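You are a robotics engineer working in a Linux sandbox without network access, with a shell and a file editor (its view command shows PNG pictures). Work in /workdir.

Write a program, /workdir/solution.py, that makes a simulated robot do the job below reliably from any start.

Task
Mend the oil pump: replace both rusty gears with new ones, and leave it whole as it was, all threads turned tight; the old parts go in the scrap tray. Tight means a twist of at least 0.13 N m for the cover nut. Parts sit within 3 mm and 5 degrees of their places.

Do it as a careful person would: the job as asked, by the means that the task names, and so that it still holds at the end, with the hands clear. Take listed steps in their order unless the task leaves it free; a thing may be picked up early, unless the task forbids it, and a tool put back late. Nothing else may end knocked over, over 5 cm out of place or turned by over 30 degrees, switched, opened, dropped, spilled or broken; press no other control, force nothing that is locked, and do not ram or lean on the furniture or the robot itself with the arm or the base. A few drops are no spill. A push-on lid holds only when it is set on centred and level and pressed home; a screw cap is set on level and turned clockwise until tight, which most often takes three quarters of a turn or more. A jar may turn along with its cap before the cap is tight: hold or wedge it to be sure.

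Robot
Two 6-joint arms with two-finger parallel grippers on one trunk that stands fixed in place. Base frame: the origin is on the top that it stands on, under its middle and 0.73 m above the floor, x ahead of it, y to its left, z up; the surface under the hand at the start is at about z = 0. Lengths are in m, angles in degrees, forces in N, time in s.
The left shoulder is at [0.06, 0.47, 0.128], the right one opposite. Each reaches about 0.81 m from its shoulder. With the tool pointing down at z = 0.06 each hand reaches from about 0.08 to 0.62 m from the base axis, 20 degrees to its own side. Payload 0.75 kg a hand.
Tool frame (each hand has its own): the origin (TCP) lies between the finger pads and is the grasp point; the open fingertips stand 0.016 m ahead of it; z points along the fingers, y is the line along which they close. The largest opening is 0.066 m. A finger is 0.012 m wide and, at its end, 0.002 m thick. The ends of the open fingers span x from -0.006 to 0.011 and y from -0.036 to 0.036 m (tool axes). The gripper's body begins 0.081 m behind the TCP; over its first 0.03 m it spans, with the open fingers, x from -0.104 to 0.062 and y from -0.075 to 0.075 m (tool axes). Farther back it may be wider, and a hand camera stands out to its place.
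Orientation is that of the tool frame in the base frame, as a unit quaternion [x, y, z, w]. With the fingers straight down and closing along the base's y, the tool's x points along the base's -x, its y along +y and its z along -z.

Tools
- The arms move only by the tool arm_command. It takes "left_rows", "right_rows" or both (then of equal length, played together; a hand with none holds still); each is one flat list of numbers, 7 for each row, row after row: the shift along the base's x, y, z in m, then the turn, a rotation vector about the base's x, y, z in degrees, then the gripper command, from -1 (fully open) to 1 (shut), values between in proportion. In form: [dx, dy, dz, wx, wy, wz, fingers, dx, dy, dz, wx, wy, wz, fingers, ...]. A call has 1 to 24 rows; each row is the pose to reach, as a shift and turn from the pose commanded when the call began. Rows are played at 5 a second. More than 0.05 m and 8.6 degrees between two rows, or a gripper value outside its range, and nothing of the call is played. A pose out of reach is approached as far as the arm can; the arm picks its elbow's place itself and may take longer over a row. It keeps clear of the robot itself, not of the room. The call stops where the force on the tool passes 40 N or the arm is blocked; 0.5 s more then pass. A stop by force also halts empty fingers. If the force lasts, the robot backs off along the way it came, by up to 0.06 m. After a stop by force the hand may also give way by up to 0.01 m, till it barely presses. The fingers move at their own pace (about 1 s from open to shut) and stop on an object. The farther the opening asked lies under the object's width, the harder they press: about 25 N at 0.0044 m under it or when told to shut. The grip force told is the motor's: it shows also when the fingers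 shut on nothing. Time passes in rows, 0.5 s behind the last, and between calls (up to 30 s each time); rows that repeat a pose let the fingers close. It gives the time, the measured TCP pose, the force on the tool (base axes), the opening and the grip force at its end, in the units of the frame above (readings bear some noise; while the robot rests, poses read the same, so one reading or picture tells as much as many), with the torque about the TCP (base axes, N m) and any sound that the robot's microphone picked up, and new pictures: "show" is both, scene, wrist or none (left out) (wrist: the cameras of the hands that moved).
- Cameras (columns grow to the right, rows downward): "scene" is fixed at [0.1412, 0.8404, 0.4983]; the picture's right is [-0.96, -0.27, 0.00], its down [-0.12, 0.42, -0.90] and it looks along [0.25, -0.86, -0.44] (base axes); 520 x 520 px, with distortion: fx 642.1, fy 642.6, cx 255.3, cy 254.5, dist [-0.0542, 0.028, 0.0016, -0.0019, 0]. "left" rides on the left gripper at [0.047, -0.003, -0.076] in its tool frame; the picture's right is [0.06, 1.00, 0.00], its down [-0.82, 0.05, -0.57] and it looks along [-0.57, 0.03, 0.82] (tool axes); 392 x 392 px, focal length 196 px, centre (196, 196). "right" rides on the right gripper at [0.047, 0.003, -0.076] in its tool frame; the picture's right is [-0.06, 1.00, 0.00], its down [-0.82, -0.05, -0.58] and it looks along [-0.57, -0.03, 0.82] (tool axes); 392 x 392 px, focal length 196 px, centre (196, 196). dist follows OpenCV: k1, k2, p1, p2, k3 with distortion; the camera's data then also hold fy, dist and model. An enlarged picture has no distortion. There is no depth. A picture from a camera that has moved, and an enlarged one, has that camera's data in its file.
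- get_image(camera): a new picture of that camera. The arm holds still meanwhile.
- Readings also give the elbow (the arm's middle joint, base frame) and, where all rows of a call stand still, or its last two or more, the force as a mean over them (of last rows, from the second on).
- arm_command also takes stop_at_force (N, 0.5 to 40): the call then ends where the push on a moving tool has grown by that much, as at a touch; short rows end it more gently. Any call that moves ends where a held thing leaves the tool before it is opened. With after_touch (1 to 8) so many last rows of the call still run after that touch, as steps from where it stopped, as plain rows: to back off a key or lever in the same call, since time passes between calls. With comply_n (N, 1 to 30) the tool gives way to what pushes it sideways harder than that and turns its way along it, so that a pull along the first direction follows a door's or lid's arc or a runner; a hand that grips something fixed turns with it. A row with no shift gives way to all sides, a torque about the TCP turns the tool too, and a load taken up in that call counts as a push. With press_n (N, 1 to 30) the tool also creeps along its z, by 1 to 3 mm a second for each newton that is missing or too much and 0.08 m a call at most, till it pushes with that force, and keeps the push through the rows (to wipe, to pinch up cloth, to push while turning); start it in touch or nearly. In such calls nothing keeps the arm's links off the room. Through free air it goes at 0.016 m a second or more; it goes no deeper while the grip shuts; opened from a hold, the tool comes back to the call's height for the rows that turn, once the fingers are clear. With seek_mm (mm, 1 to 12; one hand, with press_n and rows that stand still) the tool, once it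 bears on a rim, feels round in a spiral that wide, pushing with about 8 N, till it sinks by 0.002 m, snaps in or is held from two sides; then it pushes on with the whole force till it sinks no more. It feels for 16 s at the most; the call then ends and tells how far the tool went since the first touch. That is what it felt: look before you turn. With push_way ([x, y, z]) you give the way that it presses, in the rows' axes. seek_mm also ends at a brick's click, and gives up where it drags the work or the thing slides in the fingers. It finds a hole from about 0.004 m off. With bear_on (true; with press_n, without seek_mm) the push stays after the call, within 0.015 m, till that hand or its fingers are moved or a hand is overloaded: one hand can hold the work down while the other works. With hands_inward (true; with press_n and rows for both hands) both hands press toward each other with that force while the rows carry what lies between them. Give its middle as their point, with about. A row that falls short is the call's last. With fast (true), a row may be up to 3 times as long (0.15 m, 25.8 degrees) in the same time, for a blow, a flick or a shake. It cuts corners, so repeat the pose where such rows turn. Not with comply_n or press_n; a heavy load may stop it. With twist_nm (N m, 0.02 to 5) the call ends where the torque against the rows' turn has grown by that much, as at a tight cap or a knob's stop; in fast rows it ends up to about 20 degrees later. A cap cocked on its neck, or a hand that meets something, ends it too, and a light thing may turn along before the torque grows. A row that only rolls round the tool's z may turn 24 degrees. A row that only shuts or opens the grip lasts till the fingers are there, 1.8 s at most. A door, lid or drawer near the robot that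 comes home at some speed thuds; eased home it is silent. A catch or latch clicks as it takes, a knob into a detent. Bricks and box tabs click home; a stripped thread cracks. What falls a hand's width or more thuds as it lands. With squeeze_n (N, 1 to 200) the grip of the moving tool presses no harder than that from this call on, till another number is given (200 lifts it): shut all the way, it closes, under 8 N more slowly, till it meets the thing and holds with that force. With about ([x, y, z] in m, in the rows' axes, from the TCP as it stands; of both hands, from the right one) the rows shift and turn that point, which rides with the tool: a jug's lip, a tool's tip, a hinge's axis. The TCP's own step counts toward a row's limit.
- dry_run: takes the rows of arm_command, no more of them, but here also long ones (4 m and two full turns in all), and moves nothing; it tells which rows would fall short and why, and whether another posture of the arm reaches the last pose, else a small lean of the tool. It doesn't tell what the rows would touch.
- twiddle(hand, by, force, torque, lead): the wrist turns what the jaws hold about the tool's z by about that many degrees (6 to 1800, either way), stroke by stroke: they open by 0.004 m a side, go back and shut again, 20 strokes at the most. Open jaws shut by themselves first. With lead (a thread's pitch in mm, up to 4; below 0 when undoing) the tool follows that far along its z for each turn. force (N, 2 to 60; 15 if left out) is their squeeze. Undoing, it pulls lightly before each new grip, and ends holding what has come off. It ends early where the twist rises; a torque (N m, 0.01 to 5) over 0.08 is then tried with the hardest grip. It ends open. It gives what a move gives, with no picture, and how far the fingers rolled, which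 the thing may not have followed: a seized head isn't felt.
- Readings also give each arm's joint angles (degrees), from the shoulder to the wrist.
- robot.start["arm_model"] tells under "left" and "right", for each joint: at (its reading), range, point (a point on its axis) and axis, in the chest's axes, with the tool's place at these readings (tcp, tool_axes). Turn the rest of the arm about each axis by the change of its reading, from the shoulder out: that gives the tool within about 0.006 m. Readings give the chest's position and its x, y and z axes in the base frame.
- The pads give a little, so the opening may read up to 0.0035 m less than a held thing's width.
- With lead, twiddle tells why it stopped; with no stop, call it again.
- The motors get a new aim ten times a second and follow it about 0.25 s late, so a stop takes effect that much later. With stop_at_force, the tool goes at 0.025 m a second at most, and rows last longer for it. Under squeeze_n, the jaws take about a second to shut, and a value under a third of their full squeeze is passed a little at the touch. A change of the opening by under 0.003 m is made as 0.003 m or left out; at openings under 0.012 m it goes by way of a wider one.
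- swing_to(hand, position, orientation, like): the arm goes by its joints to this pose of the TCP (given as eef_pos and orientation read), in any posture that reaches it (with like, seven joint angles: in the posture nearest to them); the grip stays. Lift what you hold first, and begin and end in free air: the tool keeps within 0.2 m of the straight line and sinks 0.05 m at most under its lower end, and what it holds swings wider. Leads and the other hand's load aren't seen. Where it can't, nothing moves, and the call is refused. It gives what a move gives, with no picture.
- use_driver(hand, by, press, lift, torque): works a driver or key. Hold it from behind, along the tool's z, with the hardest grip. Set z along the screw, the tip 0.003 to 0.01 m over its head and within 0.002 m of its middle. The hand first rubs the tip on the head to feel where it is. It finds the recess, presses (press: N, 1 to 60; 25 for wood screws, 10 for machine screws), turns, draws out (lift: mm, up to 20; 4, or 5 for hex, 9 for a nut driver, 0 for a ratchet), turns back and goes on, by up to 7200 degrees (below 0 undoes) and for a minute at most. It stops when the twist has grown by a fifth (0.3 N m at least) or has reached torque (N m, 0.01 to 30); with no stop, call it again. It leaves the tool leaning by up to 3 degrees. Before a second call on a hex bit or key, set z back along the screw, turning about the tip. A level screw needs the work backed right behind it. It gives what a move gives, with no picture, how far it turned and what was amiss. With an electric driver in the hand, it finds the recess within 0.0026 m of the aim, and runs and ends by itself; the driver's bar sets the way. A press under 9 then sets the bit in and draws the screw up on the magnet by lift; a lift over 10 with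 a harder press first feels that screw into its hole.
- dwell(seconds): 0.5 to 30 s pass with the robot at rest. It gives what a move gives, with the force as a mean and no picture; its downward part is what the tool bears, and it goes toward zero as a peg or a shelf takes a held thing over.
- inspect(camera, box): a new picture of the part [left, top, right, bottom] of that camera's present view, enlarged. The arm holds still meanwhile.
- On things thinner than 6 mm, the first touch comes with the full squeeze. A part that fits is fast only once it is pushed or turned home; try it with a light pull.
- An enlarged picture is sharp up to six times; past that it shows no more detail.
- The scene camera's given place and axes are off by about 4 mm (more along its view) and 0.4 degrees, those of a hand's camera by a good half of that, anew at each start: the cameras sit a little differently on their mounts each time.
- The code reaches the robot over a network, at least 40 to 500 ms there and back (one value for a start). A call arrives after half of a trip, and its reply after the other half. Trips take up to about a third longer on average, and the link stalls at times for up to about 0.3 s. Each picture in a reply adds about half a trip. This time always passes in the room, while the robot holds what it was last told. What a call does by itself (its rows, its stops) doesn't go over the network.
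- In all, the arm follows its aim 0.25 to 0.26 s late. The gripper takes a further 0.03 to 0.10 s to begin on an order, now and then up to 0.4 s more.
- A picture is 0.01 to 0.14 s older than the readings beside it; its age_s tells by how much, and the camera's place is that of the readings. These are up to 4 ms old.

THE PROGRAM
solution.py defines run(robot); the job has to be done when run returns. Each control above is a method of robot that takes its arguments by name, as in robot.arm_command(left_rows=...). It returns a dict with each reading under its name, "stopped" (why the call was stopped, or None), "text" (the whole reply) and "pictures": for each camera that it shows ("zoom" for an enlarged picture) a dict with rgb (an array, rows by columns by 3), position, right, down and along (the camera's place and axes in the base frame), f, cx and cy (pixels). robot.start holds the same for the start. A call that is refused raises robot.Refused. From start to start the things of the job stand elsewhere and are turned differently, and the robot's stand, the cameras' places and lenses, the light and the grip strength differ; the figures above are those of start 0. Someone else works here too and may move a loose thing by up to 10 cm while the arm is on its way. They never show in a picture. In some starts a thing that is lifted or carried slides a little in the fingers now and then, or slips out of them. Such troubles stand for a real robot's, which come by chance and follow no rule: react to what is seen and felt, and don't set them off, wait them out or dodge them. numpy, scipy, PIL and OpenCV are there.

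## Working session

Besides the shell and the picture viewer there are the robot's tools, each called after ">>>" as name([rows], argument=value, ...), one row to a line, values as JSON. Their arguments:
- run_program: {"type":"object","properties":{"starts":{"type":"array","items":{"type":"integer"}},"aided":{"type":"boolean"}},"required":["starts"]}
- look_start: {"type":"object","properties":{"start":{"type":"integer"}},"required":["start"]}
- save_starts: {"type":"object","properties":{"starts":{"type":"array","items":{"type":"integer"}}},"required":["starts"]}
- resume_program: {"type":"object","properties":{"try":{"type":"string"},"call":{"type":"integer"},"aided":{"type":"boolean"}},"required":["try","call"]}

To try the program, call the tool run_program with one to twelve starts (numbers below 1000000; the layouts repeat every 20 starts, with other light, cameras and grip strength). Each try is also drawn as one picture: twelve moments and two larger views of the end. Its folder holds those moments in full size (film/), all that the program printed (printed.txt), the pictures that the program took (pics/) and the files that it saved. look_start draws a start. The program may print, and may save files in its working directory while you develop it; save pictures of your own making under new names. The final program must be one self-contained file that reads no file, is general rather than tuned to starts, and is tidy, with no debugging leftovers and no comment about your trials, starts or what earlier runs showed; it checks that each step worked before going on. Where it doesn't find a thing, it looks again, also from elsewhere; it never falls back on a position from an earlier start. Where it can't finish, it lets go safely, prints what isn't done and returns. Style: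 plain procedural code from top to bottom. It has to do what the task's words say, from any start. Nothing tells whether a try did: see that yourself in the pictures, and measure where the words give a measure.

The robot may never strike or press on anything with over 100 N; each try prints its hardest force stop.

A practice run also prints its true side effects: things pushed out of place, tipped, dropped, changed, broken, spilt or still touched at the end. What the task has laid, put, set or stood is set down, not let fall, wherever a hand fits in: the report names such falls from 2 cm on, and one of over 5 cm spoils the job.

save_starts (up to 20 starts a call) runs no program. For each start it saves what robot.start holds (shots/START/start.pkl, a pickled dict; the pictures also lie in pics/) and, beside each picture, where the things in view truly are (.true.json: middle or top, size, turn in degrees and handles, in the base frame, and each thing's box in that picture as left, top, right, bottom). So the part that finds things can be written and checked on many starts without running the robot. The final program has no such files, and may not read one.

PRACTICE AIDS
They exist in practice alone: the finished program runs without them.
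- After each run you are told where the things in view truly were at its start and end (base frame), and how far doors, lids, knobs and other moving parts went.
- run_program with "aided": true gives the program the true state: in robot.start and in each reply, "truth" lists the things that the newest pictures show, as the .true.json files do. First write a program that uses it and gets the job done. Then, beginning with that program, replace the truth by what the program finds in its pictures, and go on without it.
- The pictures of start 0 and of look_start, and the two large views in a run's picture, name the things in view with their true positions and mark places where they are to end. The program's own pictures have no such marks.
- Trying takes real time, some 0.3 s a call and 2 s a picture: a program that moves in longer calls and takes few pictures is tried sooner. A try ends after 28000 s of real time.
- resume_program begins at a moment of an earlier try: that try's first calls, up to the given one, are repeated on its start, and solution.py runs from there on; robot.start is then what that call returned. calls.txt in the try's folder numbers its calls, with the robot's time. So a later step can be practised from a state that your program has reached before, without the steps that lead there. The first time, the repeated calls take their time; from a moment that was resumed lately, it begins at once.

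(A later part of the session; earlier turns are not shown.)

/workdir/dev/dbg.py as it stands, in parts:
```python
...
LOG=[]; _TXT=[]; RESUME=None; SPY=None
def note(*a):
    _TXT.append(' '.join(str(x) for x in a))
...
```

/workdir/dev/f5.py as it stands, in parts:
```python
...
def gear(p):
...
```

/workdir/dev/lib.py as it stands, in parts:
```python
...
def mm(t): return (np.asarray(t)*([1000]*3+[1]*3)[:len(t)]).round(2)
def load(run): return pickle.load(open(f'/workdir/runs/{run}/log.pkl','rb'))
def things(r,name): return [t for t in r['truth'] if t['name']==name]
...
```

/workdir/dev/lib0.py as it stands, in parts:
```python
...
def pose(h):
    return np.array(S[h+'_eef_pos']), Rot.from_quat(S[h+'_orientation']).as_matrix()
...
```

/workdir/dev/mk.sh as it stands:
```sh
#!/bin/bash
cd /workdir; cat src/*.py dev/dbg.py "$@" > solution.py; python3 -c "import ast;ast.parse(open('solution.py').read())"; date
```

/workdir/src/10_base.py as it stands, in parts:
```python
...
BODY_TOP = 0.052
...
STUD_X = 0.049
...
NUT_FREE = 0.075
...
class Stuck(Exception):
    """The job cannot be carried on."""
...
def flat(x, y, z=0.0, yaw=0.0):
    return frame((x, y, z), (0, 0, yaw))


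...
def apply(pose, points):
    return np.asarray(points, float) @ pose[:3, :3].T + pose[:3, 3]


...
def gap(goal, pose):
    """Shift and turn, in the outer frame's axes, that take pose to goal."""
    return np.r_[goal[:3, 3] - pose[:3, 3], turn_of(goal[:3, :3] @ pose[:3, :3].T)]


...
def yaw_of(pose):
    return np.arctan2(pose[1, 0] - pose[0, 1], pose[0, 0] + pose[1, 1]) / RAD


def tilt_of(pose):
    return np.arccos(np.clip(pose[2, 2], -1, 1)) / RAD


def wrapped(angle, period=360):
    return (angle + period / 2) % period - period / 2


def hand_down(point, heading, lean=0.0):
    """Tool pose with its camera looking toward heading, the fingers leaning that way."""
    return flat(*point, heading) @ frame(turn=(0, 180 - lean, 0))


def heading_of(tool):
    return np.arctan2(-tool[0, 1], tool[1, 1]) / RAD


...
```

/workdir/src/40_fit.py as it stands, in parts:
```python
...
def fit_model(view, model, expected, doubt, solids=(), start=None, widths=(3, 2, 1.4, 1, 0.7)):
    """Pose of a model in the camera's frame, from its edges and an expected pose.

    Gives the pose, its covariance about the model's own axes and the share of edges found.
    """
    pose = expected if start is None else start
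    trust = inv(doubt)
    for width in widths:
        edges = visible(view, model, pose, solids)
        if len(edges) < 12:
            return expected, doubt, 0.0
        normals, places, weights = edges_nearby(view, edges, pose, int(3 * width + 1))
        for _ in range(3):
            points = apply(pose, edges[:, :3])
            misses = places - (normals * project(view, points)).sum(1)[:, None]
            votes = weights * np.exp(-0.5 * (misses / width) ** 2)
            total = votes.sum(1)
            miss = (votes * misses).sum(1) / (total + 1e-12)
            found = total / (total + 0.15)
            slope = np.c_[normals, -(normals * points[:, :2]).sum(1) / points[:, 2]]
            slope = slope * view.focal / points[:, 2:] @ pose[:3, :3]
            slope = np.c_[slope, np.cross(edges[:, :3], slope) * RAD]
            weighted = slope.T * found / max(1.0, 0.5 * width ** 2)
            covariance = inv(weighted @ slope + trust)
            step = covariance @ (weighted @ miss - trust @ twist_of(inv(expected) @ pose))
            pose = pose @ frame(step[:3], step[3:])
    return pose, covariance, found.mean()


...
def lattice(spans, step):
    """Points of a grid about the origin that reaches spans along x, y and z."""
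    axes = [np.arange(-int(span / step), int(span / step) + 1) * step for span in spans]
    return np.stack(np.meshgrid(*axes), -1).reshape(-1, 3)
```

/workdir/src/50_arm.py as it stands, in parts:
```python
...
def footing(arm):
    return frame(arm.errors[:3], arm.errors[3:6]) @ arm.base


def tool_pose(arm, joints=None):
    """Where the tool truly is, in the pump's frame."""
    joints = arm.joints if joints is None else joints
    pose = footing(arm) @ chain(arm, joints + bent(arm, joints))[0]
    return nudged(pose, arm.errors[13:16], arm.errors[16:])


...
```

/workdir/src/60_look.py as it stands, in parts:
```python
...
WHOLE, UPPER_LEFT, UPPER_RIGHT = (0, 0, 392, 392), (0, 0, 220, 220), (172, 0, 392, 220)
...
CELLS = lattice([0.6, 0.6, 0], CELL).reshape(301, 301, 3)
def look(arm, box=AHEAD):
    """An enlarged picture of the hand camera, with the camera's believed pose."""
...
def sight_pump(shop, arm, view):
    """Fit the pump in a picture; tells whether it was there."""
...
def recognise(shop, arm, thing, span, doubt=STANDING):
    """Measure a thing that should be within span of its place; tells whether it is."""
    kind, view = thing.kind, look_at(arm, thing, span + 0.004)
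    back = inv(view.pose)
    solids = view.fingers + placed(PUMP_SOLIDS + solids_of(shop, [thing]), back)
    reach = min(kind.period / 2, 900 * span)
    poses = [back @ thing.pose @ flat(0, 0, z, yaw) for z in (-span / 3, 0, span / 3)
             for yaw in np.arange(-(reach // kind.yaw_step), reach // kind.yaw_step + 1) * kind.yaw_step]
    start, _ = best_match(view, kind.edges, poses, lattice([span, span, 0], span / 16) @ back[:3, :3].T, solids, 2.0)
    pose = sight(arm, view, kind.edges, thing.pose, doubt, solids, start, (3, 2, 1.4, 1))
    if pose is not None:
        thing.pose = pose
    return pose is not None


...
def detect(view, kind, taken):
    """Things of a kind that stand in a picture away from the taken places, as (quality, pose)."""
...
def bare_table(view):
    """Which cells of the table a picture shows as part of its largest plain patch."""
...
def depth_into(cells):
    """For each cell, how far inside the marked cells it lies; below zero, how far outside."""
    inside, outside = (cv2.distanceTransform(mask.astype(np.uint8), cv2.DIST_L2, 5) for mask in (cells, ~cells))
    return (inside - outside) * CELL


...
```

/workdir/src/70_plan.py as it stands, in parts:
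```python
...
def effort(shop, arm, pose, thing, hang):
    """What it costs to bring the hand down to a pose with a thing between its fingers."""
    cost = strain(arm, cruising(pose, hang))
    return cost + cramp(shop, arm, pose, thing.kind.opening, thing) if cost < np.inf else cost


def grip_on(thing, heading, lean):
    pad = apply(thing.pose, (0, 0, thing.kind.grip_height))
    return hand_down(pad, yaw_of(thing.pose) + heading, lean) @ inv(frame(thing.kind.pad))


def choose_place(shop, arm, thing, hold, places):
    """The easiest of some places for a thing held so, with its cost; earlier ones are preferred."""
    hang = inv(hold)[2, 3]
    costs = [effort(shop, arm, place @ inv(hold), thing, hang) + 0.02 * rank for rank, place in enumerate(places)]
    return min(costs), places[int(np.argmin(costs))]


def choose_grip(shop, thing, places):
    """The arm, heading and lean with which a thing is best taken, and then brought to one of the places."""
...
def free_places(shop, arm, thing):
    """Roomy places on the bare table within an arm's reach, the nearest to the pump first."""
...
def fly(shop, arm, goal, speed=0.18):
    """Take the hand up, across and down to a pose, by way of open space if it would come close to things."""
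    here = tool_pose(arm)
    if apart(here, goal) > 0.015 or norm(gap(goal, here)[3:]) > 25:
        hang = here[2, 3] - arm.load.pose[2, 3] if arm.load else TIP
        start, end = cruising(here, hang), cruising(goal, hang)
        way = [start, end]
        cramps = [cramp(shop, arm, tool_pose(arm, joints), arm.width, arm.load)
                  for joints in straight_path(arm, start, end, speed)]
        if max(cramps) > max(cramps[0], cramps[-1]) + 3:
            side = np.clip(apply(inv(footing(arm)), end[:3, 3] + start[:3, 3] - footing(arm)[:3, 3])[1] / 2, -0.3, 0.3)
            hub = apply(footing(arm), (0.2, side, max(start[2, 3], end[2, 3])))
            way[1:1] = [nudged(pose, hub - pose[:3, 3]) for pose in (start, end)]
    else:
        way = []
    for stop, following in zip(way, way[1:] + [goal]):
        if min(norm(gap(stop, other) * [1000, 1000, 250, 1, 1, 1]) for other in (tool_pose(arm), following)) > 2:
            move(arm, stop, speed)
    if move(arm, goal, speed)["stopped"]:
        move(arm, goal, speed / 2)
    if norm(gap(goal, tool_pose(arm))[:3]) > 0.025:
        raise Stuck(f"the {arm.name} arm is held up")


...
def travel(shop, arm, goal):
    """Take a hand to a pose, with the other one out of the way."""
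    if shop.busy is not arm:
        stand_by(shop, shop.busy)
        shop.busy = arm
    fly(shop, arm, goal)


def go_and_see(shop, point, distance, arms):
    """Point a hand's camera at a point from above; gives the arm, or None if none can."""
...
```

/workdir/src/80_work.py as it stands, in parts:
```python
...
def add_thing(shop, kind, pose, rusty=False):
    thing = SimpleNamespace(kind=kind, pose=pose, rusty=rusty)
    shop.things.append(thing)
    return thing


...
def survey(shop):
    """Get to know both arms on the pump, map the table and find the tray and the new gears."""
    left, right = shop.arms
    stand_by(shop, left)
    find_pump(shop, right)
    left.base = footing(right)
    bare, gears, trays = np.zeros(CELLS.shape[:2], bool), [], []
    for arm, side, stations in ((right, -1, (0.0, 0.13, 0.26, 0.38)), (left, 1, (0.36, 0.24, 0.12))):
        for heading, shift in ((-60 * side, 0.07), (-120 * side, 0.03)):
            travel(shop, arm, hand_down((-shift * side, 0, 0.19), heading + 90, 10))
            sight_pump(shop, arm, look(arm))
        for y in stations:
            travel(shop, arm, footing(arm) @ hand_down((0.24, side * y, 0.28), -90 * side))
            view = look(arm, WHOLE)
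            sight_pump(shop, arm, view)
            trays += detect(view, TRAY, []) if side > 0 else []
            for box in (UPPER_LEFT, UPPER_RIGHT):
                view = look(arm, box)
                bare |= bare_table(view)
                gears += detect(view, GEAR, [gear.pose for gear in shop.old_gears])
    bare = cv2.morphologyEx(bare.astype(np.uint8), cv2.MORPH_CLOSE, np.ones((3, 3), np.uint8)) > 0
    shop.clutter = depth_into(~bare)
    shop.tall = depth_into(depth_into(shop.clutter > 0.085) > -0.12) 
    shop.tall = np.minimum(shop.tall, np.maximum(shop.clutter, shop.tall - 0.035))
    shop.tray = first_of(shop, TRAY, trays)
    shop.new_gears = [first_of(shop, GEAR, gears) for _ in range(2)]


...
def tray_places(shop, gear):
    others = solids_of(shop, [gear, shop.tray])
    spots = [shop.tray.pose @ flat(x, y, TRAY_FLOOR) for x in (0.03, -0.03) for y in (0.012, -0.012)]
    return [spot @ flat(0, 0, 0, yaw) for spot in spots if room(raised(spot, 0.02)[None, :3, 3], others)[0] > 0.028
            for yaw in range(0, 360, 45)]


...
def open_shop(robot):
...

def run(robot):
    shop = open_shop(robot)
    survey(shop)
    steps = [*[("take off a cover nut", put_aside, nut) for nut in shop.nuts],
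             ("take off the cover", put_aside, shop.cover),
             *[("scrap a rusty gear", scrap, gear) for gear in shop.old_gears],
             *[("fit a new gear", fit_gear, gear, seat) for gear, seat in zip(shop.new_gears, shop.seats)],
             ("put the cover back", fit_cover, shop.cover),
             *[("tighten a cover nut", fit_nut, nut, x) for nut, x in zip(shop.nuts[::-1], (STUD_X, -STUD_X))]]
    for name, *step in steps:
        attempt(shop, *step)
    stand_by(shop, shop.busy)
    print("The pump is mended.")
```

```bash
cd /workdir && python3 - <<'E'
s=open('src/80_work.py').read()
a=s.index('    for arm, side, stations in'); b=s.index('    shop.tray = first_of')
s=s[:a]+'''    for arm, side in ((right, -1), (left, 1)):
        if not any(go_and_see(shop, (0, 0, BODY_TOP), distance, [arm]) and sight_pump(shop, arm, look(arm))
                   for distance in (0.13, 0.17, 0.1)):
            raise Stuck(f"the {arm.name} hand does not see the pump")
        for y, z in ((0.03, 0.22), (0.13, 0.28), (0.25, 0.28), (0.38, 0.28)):
            travel(shop, arm, footing(arm) @ hand_down((0.24, side * y, z), -90 * side))
            view = look(arm, WHOLE)
            sight_pump(shop, arm, view)
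            trays += detect(view, TRAY, []) if arm is left else []
            for box in (UPPER_LEFT, UPPER_RIGHT):
                view = look(arm, box)
                bare |= bare_table(view)
                gears += detect(view, GEAR, [gear.pose for gear in shop.old_gears])
    bare = cv2.morphologyEx(bare.astype(np.uint8), cv2.MORPH_CLOSE, np.ones((3, 3), np.uint8)) > 0
    shop.clutter = depth_into(~bare)
    shop.tall = depth_into(~bare & (depth_into(shop.clutter > 0.085) > -0.12))
'''+s[b:]
open('src/80_work.py','w').write(s)
s=open('src/70_plan.py').read()
a=s.index('            side = np.clip'); b=s.index('            way[1:1]')
s=s[:a]+'''            middle = apply(inv(footing(arm)), (start[:3, 3] + end[:3, 3]) / 2)
            hub = apply(footing(arm), (0.22, middle[1], max(start[2, 3], end[2, 3])))
'''+s[b:]
open('src/70_plan.py','w').write(s)
s=open('src/60_look.py').read()
s=s.replace('900 * span','2000 * span')
open('src/60_look.py','w').write(s)
s=open('src/40_fit.py').read()
s=s.replace('''        if len(edges) < 12:
            return expected''','''        if len(edges) < 35:
            return expected''').replace('np.arange(-int(span / step), int(span / step) + 1) * step','np.arange(-int(span / step + 1e-6), int(span / step + 1e-6) + 1) * step')
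open('src/40_fit.py','w').write(s)
s=open('dev/dbg.py').read()
s=s.replace('def run(robot):','_run=run\ndef run(robot):')
open('dev/dbg.py','w').write(s)
E
cat > dev/full.py <<'E'
import time as _time
_P=None; _FOUND=[0]; SHOP=None; VIEWS={}
def _ps(p): return '(%.1f %.1f %.1f y%.1f t%.1f)'%(*(p[:3,3]*1000),yaw_of(p),tilt_of(p))
def _truth(thing):
    r=next((l[2] for l in LOG[::-1] if l[0]=='inspect'),{})
    if _P is None or 'truth' not in r: return ''
    name={'nut':'cover nut','cover':'pump cover','scrap tray':'scrap tray'}.get(thing.kind.name) or ('rusty gear' if thing.rusty else 'bright gear')
    c=apply(thing.pose,(0,0,thing.kind.height/2)); T=[(apply(inv(_P),t['centre'])-c,t) for t in things(r,name) if 'centre' in t]
    if not T: return 'TRUTH none'
    d,t=min(T,key=lambda x:norm(x[0])); return 'ERR %s y%.0f tilt %s'%((-d*1000).round(1),wrapped(yaw_of(thing.pose)-t['yaw']+yaw_of(_P),thing.kind.period),t.get('tilt'))
def _wrap(name,after=None,before=None):
    f=globals()[name]
    def g(*a,**k):
        b=before(*a,**k) if before else None; t0=_time.process_time()
        r=f(*a,**k)
        if after:
            s=after(r,b,*a,**k); dt=_time.process_time()-t0
            if s is not None: note('#%d t%.0f'%(len(LOG)-1,SPY.t),name,s,'cpu %.1f'%dt if dt>1.5 else '')
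        return r
    globals()[name]=g
def _fm(r,b,*a,**k): _FOUND[0]=round(float(r[2]),2)
def _lk(r,b,*a,**k): VIEWS[len(LOG)-1]=r
def _os(r,b,*a):
    global SHOP; SHOP=r
def _hand(a): T=tool_pose(a); return '%s (%.1f %.1f %.1f) h%.0f lean%.0f q%s'%(a.name[0],*(T[:3,3]*1000),wrapped(heading_of(T)),180-tilt_of(T),a.joints.round().astype(int).tolist())
def _rd(a): r=next(l[2] for l in LOG[::-1] if a.name+'_moment' in l[2]); return 'w%.1f F%s M%s'%(a.width*1000,r[a.name+'_contact_force'],r[a.name+'_moment'])
_wrap('fit_model',_fm); _wrap('look',_lk); _wrap('open_shop',_os)
_wrap('calibrate_mount',lambda r,b,a,v:'%s %s %s'%(r,_FOUND[0],mm(a.mount[:3,3]-a.told_mount[:3,3])))
_wrap('sight_pump',lambda r,b,s,a,v:'%s %s moved %s'%(r,_FOUND[0],mm(gap(tool_pose(a),b)).round(1)),lambda s,a,v:tool_pose(a))
_wrap('recognise',lambda r,b,s,a,t,*x:'%s %s %s %s %s'%(t.kind.name,r,_FOUND[0],_ps(t.pose),_truth(t)))
_wrap('measure_hold',lambda r,b,a:'%s %s change %s %s %s'%(r,_FOUND[0],mm(gap(a.hold,b)).round(1),_ps(a.load.pose),_truth(a.load)),lambda a:a.hold)
_wrap('detect',lambda r,b,v,k,t:' '.join('%s %.2f %s'%(k.name,q,_ps(p)) for q,p in r) or None)
_wrap('choose_grip',lambda r,b,s,t,p:'%s %s %s'%(r[0].name,r[1],r[2]))
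_wrap('fly',lambda r,b,s,a,g,*x:'%s miss %s calls %d'%(_hand(a),mm(gap(g,tool_pose(a))).round(1),len(LOG)-b),lambda *a:len(LOG))
_wrap('settle',lambda r,b,a,g,*x,**k:'%s calls %d miss %s'%(r,len(LOG)-b,mm(gap(g,tool_pose(a))).round(1)),lambda *a,**k:len(LOG))
_wrap('lower',lambda r,b,a,g,*x:'above %.1f calls %d miss %s %s'%(r*1000,len(LOG)-b,mm(gap(g,tool_pose(a))).round(1),_rd(a)),lambda *a:len(LOG))
_wrap('stroke',lambda r,b,a,n,ang,**k:'%.0f z%.1f %s %s'%(ang,n.pose[2,3]*1000,_hand(a),_rd(a)))
_wrap('take_hold',lambda r,b,*a:_hand(r)+' '+_rd(r))
_wrap('lift',lambda r,b,a,t:_hand(a)+' '+_rd(a))
_wrap('first_of',lambda r,b,*a:r.kind.name+_ps(r.pose))
_wrap('hunt',lambda r,b,s,t:t.kind.name+_ps(t.pose)+_truth(t))
_wrap('free_places',lambda r,b,*a:_ps(r[0]))
_wrap('attempt',lambda r,b,s,st,t,*x:'DONE',lambda s,st,t,*x:note('=====',len(LOG)-1,st.__name__,t.kind.name))
def experiment(robot):
    global _P
    if 'truth' in robot.start:
        cv=things(robot.start,'pump cover')[0]; _P=flat(*cv['centre'][:2],0,cv['yaw'])
        note('TRUE',[(t['name'],mm(apply(inv(_P),t['centre'])).round().tolist()) for t in robot.start['truth'] if t['name'] in('bright gear','scrap tray')])
    _run(robot); print('t',SPY.t,'calls',len(LOG))
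E
dev/mk.sh dev/full.py && cd dev && python3 - <<'E'
from lib import *
import time
st=pickle.load(open('../shots/16/start.pkl','rb'))
shop=open_shop(SimpleNamespace(start=st))
L=pickle.load(open('../tmp/layouts.pkl','rb'))
print(CELLS.shape,CELLS[0,0],CELLS[0,1])
for s,(P,T) in L.items():
    t0=time.time(); shop=open_shop(SimpleNamespace(start=st))
    for a in shop.arms: a.base=inv(P)
    bare=np.ones(CELLS.shape[:2],bool); big=bare.copy()
    for t in T:
        F=inv(P)@flat(*t['centre'][:2],0,t['yaw']); m=(np.abs(apply(inv(F),CELLS)[...,:2])<np.array(t['size'][:2])/2).all(-1)
        if t['name']=='pump cover': m=(np.abs(CELLS[...,:2])<(.095,.052)).all(-1)
        bare&=~m
        if t['name']=='scrap tray': shop.tray=add_thing(shop,TRAY,F)
        if t['name']=='bright gear': shop.__dict__.setdefault('new_gears',[]).append(add_thing(shop,GEAR,F))
    bare&=norm(apply(P,CELLS)[...,:2],axis=2)>.06
    shop.clutter=depth_into(~bare); shop.tall=depth_into(~bare&(depth_into(shop.clutter>0.085)>-0.12))
    out=str(s)
    def grip(t,places):
        global out
        a,h,l=choose_grip(shop,t,places); shop.busy=a; G=grip_on(t,h,l); hold=inv(G)@t.pose
        out+=f' |{t.kind.name[0]} {a.name[0]} h{wrapped(heading_of(G)):.0f} l{l} c{effort(shop,a,G,t,inv(hold)[2,3]):.1f}'
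        c,p=choose_place(shop,a,t,hold,places or free_places(shop,a,t)); t.pose=p
        out+=f'>{c:.1f}'+('' if places else f'({p[0,3]*1000:.0f},{p[1,3]*1000:.0f})')
    try:
        for t in shop.nuts+[shop.cover]: grip(t,())
        for t in shop.old_gears: grip(t,tray_places(shop,t))
        for t,seat in zip(shop.new_gears,shop.seats): grip(t,[seat@flat(0,0,0,y) for y in range(0,360,36)])
        grip(shop.cover,[flat(0,0,BODY_TOP)])
        for t,x in zip(shop.nuts[::-1],(STUD_X,-STUD_X)): grip(t,[flat(x,0,NUT_FREE,y) for y in range(0,360,30)])
    except Stuck as e: out+=' STUCK '+str(e)
    print(out,f't{time.time()-t0:.0f}',flush=True)
    if s>1: break
E
```

```text
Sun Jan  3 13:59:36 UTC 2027
(301, 301, 3) [-0.6 -0.6  0. ] [-0.6 -0.6  0. ]
0 |n l h30 l0 c0.0>0.0(0,-105) |n r h150 l0 c0.0>0.0(60,-105) |c l h0 l0 c0.1>0.0(-105,-120) |g l h36 l0 c0.0>0.0 |g l h36 l0 c0.3>0.0 |g r h121 l15 c0.0>0.4 |g r h95 l30 c2.0>0.1 |c l h0 l0 c0.0>0.1 |n r h150 l0 c0.0>0.0 |n l h30 l0 c0.0>0.0 t4
1 |n l h30 l0 c0.0>0.6(0,-90) |n r h150 l0 c0.0>0.2(60,-90) |c r h-180 l0 c0.1>0.2(180,-90) |g l h18 l0 c0.0>0.0 |g l h18 l0 c0.2>0.1 |g r h119 l0 c0.0>1.1 |g r h152 l0 c0.0>0.3 |c r h-180 l0 c0.0>0.1 |n r h150 l0 c0.1>0.0 |n l h90 l0 c0.3>0.0 t4
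2 |n r h90 l0 c1.2>1.2(75,-90) |n r h150 l0 c0.0>1.0(135,0) |c r h-180 l0 c1.8>0.1(195,-75) |g l h-18 l0 c0.1>0.0 |g l h0 l0 c1.0>0.0 |g r h174 l0 c0.1>0.0 |g r h79 l0 c0.1>0.2 |c r h-180 l0 c0.0>1.8 |n r h150 l0 c0.0>0.0 |n r h90 l0 c0.3>1.2 t4
```

>>> run_program(starts=[3,13,16,6], aided=true)

```text
start 3: the program ran to its end; ended at 112 s after 62 calls; force stops 0; side effects: w pump nut is still touched; picture: runs/014_start3/film.png
truly, at the start (base frame, m): bright gear middle [0.226, -0.163, 0.027], turned -169.0 degrees; bright gear middle [0.173, -0.262, 0.027], turned -69.0 degrees; pump cover middle [0.274, -0.036, 0.059], turned -98.0 degrees; cover nut middle [0.281, 0.013, 0.072], turned -98.0 degrees; cover nut middle [0.267, -0.084, 0.072], turned -98.0 degrees; rusty gear middle [0.276, -0.02, 0.039], turned -98.0 degrees; rusty gear middle [0.272, -0.051, 0.039], turned -80.0 degrees; w scrap top [0.331, 0.229, 0.004], turned -98.0 degrees; scrap tray middle [0.331, 0.229, 0.018], turned -98.0 degrees; leaflet middle [0.511, -0.043, 0.133], turned -89.0 degrees; gear board middle [0.259, -0.286, 0.01], turned -98.0 degrees
truly, at the end (base frame, m): bright gear middle [0.226, -0.163, 0.027], turned -169.0 degrees; bright gear middle [0.173, -0.262, 0.027], turned -69.0 degrees; pump cover middle [0.274, -0.036, 0.059], turned -98.0 degrees; cover nut middle [0.281, 0.013, 0.073], turned 84.0 degrees; cover nut middle [0.267, -0.084, 0.072], turned -98.0 degrees; rusty gear middle [0.276, -0.02, 0.039], turned -98.0 degrees; rusty gear middle [0.272, -0.051, 0.039], turned -80.0 degrees; w scrap top [0.331, 0.229, 0.004], turned -98.0 degrees; leaflet middle [0.511, -0.043, 0.133], turned -89.0 degrees; scrap tray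 middle [0.331, 0.229, 0.018], turned -98.0 degrees; gear board middle [0.259, -0.286, 0.01], turned -98.0 degrees
(arm, path[-1])], **options)
  File "solution.py", line 630, in play
    reply = act(arm, "arm_command", **{arm.name + "_rows": rows}, **options)
  File "solution.py", line 601, in act
    reply = getattr(arm.robot, control)(**arguments)
  File "solution.py", line 1458, in f
    else: r=getattr(s.r,name)(**kw)
            ~~~~~~~~~~~~~~~~~^^^^^^
           ~~~~~~~~~~~~^^
Refused: row 1 steps farther than a row can; nothing moved

start 13: the program ran to its end; ended at 106 s after 58 calls; force stops 0; side effects: w pump nut is still touched; picture: runs/014_start13/film.png
truly, at the start (base frame, m): bright gear middle [0.218, -0.062, 0.027], turned -122.0 degrees; bright gear middle [0.121, -0.26, 0.027], turned 32.0 degrees; pump cover middle [0.248, 0.075, 0.059], turned -94.0 degrees; cover nut middle [0.252, 0.124, 0.072], turned -94.0 degrees; cover nut middle [0.244, 0.027, 0.072], turned -94.0 degrees; rusty gear middle [0.249, 0.091, 0.039], turned -94.0 degrees; rusty gear middle [0.247, 0.06, 0.039], turned -76.0 degrees; w scrap top [0.289, 0.343, 0.004], turned -94.0 degrees; leaflet middle [0.532, -0.068, 0.133], turned -103.0 degrees; gear board middle [0.249, -0.175, 0.01], turned -94.0 degrees; scrap tray middle [0.289, 0.343, 0.018], turned -94.0 degrees
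truly, at the end (base frame, m): bright gear middle [0.218, -0.062, 0.027], turned -122.0 degrees; bright gear middle [0.121, -0.26, 0.027], turned 32.0 degrees; pump cover middle [0.248, 0.075, 0.059], turned -94.0 degrees; cover nut middle [0.252, 0.124, 0.073], turned 86.0 degrees; cover nut middle [0.244, 0.027, 0.072], turned -94.0 degrees; rusty gear middle [0.249, 0.091, 0.039], turned -94.0 degrees; rusty gear middle [0.247, 0.06, 0.039], turned -76.0 degrees; w scrap top [0.289, 0.343, 0.004], turned -94.0 degrees; scrap tray middle [0.289, 0.343, 0.018], turned -94.0 degrees; gear board middle [0.249, -0.175, 0.01], turned -94.0 degrees; leaflet middle [0.532, -0.068, 0.133], turned -103.0 degrees
(arm, path[-1])], **options)
  File "solution.py", line 630, in play
    reply = act(arm, "arm_command", **{arm.name + "_rows": rows}, **options)
  File "solution.py", line 601, in act
    reply = getattr(arm.robot, control)(**arguments)
  File "solution.py", line 1458, in f
    else: r=getattr(s.r,name)(**kw)
            ~~~~~~~~~~~~~~~~~^^^^^^
           ~~~~~~~~~~~~^^
Refused: row 1 steps farther than a row can; nothing moved

start 16: the program ran to its end; ended at 99 s after 55 calls; force stops 0; side effects: w pump nut is still touched; picture: runs/014_start16/film.png
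truly, at the start (base frame, m): bright gear middle [0.062, -0.069, 0.027], turned -45.0 degrees; bright gear middle [0.289, -0.025, 0.027], turned 129.0 degrees; pump cover middle [0.177, -0.01, 0.059], turned -79.0 degrees; cover nut middle [0.168, 0.038, 0.072], turned -79.0 degrees; cover nut middle [0.187, -0.058, 0.072], turned -79.0 degrees; rusty gear middle [0.18, -0.025, 0.039], turned -61.0 degrees; w scrap top [0.144, 0.258, 0.004], turned -79.0 degrees; leaflet middle [0.458, 0.043, 0.133], turned -74.0 degrees; gear board middle [0.246, -0.252, 0.01], turned -79.0 degrees; scrap tray middle [0.144, 0.258, 0.018], turned -79.0 degrees
truly, at the end (base frame, m): bright gear middle [0.062, -0.069, 0.027], turned -45.0 degrees; bright gear middle [0.289, -0.025, 0.027], turned 129.0 degrees; pump cover middle [0.177, -0.01, 0.059], turned -79.0 degrees; cover nut middle [0.168, 0.038, 0.073], turned 70.0 degrees; cover nut middle [0.187, -0.058, 0.072], turned -79.0 degrees; rusty gear middle [0.174, 0.005, 0.039], turned -79.0 degrees; w scrap top [0.144, 0.258, 0.004], turned -79.0 degrees; scrap tray middle [0.144, 0.258, 0.018], turned -79.0 degrees; leaflet middle [0.458, 0.043, 0.133], turned -74.0 degrees; gear board middle [0.246, -0.252, 0.01], turned -79.0 degrees
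(arm, path[-1])], **options)
  File "solution.py", line 630, in play
    reply = act(arm, "arm_command", **{arm.name + "_rows": rows}, **options)
  File "solution.py", line 601, in act
    reply = getattr(arm.robot, control)(**arguments)
  File "solution.py", line 1458, in f
    else: r=getattr(s.r,name)(**kw)
            ~~~~~~~~~~~~~~~~~^^^^^^
           ~~~~~~~~~~~~^^
Refused: row 1 steps farther than a row can; nothing moved

start 6: the program ran to its end; ended at 758 s after 444 calls; force stops 0; side effects: none; picture: runs/014_start6/film.png
truly, at the start (base frame, m): bright gear middle [0.035, -0.332, 0.027], turned 18.0 degrees; bright gear middle [0.11, -0.205, 0.027], turned 106.0 degrees; pump cover middle [0.201, -0.109, 0.059], turned -98.0 degrees; cover nut middle [0.208, -0.06, 0.072], turned -98.0 degrees; cover nut middle [0.195, -0.157, 0.072], turned -98.0 degrees; rusty gear middle [0.203, -0.094, 0.039], turned -98.0 degrees; rusty gear middle [0.199, -0.124, 0.039], turned -80.0 degrees; w scrap top [0.257, 0.156, 0.004], turned -98.0 degrees; gear board middle [0.188, -0.359, 0.01], turned -98.0 degrees; scrap tray middle [0.257, 0.156, 0.018], turned -98.0 degrees; leaflet middle [0.512, -0.049, 0.133], turned -96.0 degrees
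truly, at the end (base frame, m): bright gear middle [0.199, -0.124, 0.039], turned 28.0 degrees; bright gear middle [0.203, -0.094, 0.039], turned 82.0 degrees; pump cover middle [0.201, -0.108, 0.059], turned -98.0 degrees; cover nut middle [0.208, -0.06, 0.072], turned -103.0 degrees; cover nut middle [0.195, -0.157, 0.072], turned -104.0 degrees; rusty gear middle [0.267, 0.122, 0.031], turned -54.0 degrees; rusty gear middle [0.276, 0.181, 0.031], turned -53.0 degrees; w scrap top [0.258, 0.156, 0.004], turned -98.0 degrees; gear board middle [0.188, -0.359, 0.01], turned -98.0 degrees; scrap tray middle [0.258, 0.156, 0.018], turned -98.0 degrees
The pump is mended.
t 758.5 calls 445
```

```bash
cd /workdir && cut -c1-210 runs/014_start3/notes.txt | head -70; grep -B3 -m1 Traceback runs/014_start1[36]/notes.txt | cut -c1-200
```

```text
TRUE [('bright gear', [132.0, -30.0, 27.0]), ('bright gear', [238.0, -69.0, 27.0]), ('scrap tray', [-270.0, 20.0, 18.0])]
#0 t0 calibrate_mount True 0.82 [1.46 1.48 0.33] 
#0 t0 calibrate_mount True 0.86 [-1.27 -1.09  0.89] 
#1 t3 fly l (269.6 439.2 276.9) h-30 lean0 q[8, -27, 107, 0, 100, -22] miss [ 0.4  0.8  3.1 -0.1  0.2 -0.1] calls 1 
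#3 t8 sight_pump True 0.81 moved [-5.2 -4.4  1.9 -0.  -1.5 -3.8] 
#4 t12 fly r (-1.1 -0.1 183.8) h-180 lean0 q[63, 26, 62, 0, 90, -16] miss [ 1.1  0.1 -1.8 -0.3 -0.3 -0.4] calls 1 
#5 t12 sight_pump True 0.78 moved [0.7 8.7 0.8 0.1 0.1 0. ] 
#6 t14 fly r (-3.1 -35.2 216.3) h-171 lean1 q[69, 25, 57, 0, 97, -19] miss [ 0.9  0.5  3.7 -0.3  0.4 -0.1] calls 1 
#7 t14 sight_pump True 0.81 moved [-0.2  0.1 -0.1  0.   0.1 -0. ] 
#10 t20 fly r (96.2 -19.0 278.9) h-171 lean1 q[63, 6, 73, 0, 100, -25] miss [ 0.6 -0.6  1.3 -0.4  0.1 -0.1] calls 1 
#11 t20 sight_pump True 0.82 moved [ 0.6  0.2 -0.8 -0.  -0.1 -0. ] 
#12 t20 detect gear 0.31 (133.1 -31.3 0.0 y0.7 t0.0) cpu 2.1
#13 t20 detect gear 0.28 (133.2 -31.0 0.0 y0.6 t0.0) cpu 2.1
#14 t27 fly r (213.7 -1.8 279.8) h-171 lean0 q[52, -13, 95, 0, 97, -36] miss [ 1.2 -0.3  0.3 -0.4 -0.2 -0.1] calls 1 
#15 t27 sight_pump True 0.8 moved [ 0.7  0.2  0.3 -0.1 -0.3 -0. ] 
#16 t27 detect gear 0.31 (134.5 -30.3 0.0 y0.9 t0.0) cpu 2.0
#17 t27 detect gear 0.30 (133.1 -30.3 0.0 y0.8 t0.0) gear 0.25 (240.2 -69.4 0.0 y28.5 t0.0) gear 0.24 (240.2 -69.4 0.0 y28.5 t0.0) cpu 2.1
#18 t34 fly r (344.7 14.5 280.7) h-172 lean0 q[28, -29, 108, 0, 100, -60] miss [-0.3  1.  -0.3 -0.6  0.  -0. ] calls 1 
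#19 t34 sight_pump True 0.75 moved [ 1.8  0.8  1.9 -0.2 -0.1 -0. ] 
#20 t34 detect gear 0.36 (134.6 -30.4 0.0 y0.9 t0.0) gear 0.12 (144.7 -30.5 0.0 y7.9 t0.0) gear 0.12 (136.3 -44.3 0.0 y12.1 t0.0) cpu 2.1
#21 t34 detect gear 0.36 (136.4 -29.4 0.0 y0.9 t0.0) gear 0.29 (241.8 -69.6 0.0 y29.0 t0.0) gear 0.14 (142.6 -30.4 0.0 y5.1 t0.0) cpu 2.2
#22 t43 fly r (401.2 53.4 277.3) h128 lean1 q[9, -27, 107, 0, 99, -18] miss [ 0.8 -1.6  3.1  0.4  0.4  0.3] calls 1 
#23 t48 fly l (-23.3 -37.5 173.6) h60 lean20 q[72, 19, 77, -11, 67, 32] miss [ 1.  -1.   0.6  0.2 -0.3 -0.2] calls 1 
#24 t48 sight_pump True 0.76 moved [-7.7  9.2 -0.2 -0.8  0.7 -3.3] 
#25 t51 fly l (-61.5 -40.4 220.3) h10 lean0 q[68, 25, 57, -1, 98, -21] miss [-0.6 -0.9  0.7 -0.4 -0.3 -0.2] calls 1 
#26 t51 sight_pump True 0.73 moved [-0.6  1.9  1.1  0.6  0.8  0.4] 
#29 t59 fly l (-160.0 -52.7 280.1) h8 lean0 q[62, 6, 73, 0, 100, -30] miss [ 0.1  0.6  1.3 -0.4  0.1  0.4] calls 1 
#30 t59 sight_pump True 0.76 moved [-0.6  0.3 -0.3 -0.1  0.1 -0.1] 
#30 t59 detect scrap tray 0.43 (-271.0 19.4 0.0 y-0.4 t0.0) scrap tray 0.24 (-144.4 165.8 0.0 y9.7 t0.0) scrap tray 0.21 (-246.0 -5.9 0.0 y89.5 t0.0) cpu 2.1
#33 t68 fly l (-278.4 -68.2 278.9) h8 lean0 q[51, -13, 95, 0, 97, -41] miss [-0.2  0.6  1.7 -0.2 -0.   0.2] calls 1 
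#34 t68 sight_pump True 0.78 moved [-1.   0.3  0.3 -0.1  0.2  0. ] 
#34 t68 detect scrap tray 0.78 (-272.6 17.7 0.0 y-0.1 t0.0) scrap tray 0.57 (-266.8 22.4 0.0 y0.5 t0.0) cpu 2.0
#37 t77 fly l (-408.0 -84.9 279.2) h8 lean0 q[26, -28, 107, 0, 100, -65] miss [-0.5 -1.   1.2 -0.5  0.2 -0. ] calls 1 
#38 t77 sight_pump True 0.76 moved [-1.7  0.4  1.4 -0.1  0.1  0.1] 
#38 t77 detect scrap tray 0.67 (-270.8 18.6 0.0 y-0.3 t0.0) scrap tray 0.48 (-269.7 19.2 0.0 y-0.4 t0.0) cpu 2.0
#40 t77 first_of scrap tray(-272.6 17.7 0.0 y-0.1 t0.0) 
#40 t77 first_of gear(134.6 -30.4 0.0 y0.9 t0.0) 
#40 t77 first_of gear(241.8 -69.6 0.0 y29.0 t0.0) 
===== 40 put_aside nut
#40 t77 choose_grip left 30 0 
#41 t88 fly l (-50.1 2.8 112.9) h30 lean0 q[64, 32, 65, 0, 81, -5] miss [ 1.1 -2.8 -2.6 -0.1 -0.   0.1] calls 1 
#42 t88 sight_pump True 0.78 moved [ 0.5  1.3  1.   0.1 -0.3  0.1] 
#43 t88 recognise nut True 0.81 (-49.6 -0.1 66.5 y0.5 t0.0) ERR [-0.1 -0.2  0.5] y0 tilt 0 
#45 t90 recognise nut True 0.8 (-49.7 -0.3 66.3 y0.1 t0.1) ERR [-0.2 -0.5  0.3] y0 tilt 0 
#53 t101 settle False calls 8 miss [-1.  -1.   0.4 -0.2 -0.4 -0.3] 
#54 t102 take_hold l (-48.6 0.1 86.4) h30 lean0 q[65, 33, 68, 0, 77, -4] w16.1 F[0.3, -0.1, -0.8] M[-0.2, -0.02, -0.01] 
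#55 t104 stroke 146 z66.0 l (-51.1 -0.7 86.6) h176 lean1 q[65, 33, 69, 0, 78, 141] w16.1 F[-1.4, 2.9, 2.1] M[-0.11, -0.08, -0.06] 
#59 t109 settle True calls 4 miss [0.3 0.6 0.7 0.6 0.5 0. ] 
# 61 arm_command left hand out of reach, approached as far as the arm can: row 3 (row 3: joint 6 at its end (1 is at the shoulder); short by 0.001 m and 17.0 degrees)
#61 t112 stroke 300 z66.0 l (-50.0 -0.7 86.0) h-150 lean1 q[64, 33, 70, 1, 76, 175] w16.1 F[1.5, -1.8, 1.3] M[-0.06, -0.19, -0.03] 
Traceback (most recent call last):
  File "solution.py", line 1472, in run
    try: experiment(Spy(robot))
         ~~~~~~~~~~^^^^^^^^^^^^
  File "solution.py", line 1523, in experiment
    _run(robot); print('t',SPY.t,'calls',len(LOG))
    ~~~~^^^^^^^
  File "solution.py", line 1429, in run
    attempt(shop, *step)
    ~~~~~~~^^^^^^^^^^^^^
  File "solution.py", line 1489, in g
    r=f(*a,**k)
  File "solution.py", line 1394, in attempt
    return step(shop, thing, *arguments)
  File "solution.py", line 1331, in put_aside
    unscrew(shop, arm, thing)
    ~~~~~~~^^^^^^^^^^^^^^^^^^
  File "solution.py", line 1288, in unscrew
    regrip(shop, arm, nut, 1)
    ~~~~~~^^^^^^^^^^^^^^^^^^^
runs/014_start13/notes.txt-#55 t103 settle True calls 5 miss [-0.6 -0.2  0.5  0.2  0.4  0.1] 
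runs/014_start13/notes.txt-# 57 arm_command left hand out of reach, approached as far as the arm can: row 3 (row 3: joint 6 at its end (1 is at the shoulder); short by 0.001 m and 18.0 degrees)
runs/014_start13/notes.txt-#57 t106 stroke 301 z66.0 l (-48.9 -0.3 86.1) h-150 lean0 q[60, 12, 102, 2, 67, 175] w16.0 F[-1.2, 0.0, -0.3] M[-0.17, -0.22, -0.03] 
runs/014_start13/notes.txt:Traceback (most recent call last):
--
runs/014_start16/notes.txt-#53 t96 take_hold l (-49.1 -0.2 86.4) h30 lean1 q[76, 22, 88, -2, 72, 25] w15.8 F[0.5, 0.0, 0.6] M[-0.2, 0.02, 0.01] 
runs/014_start16/notes.txt-# 54 arm_command left hand out of reach, approached as far as the arm can: row 8 (row 8: joint 6 at its end (1 is at the shoulder); short by 0.001 m and 3.0 degrees)
runs/014_start16/notes.txt-#54 t99 stroke 175 z66.0 l (-50.1 -0.3 87.2) h180 lean0 q[76, 22, 88, -1, 72, 175] w15.8 F[-0.7, -2.7, 4.7] M[0.09, -0.03, -0.03] 
runs/014_start16/notes.txt:Traceback (most recent call last):
```

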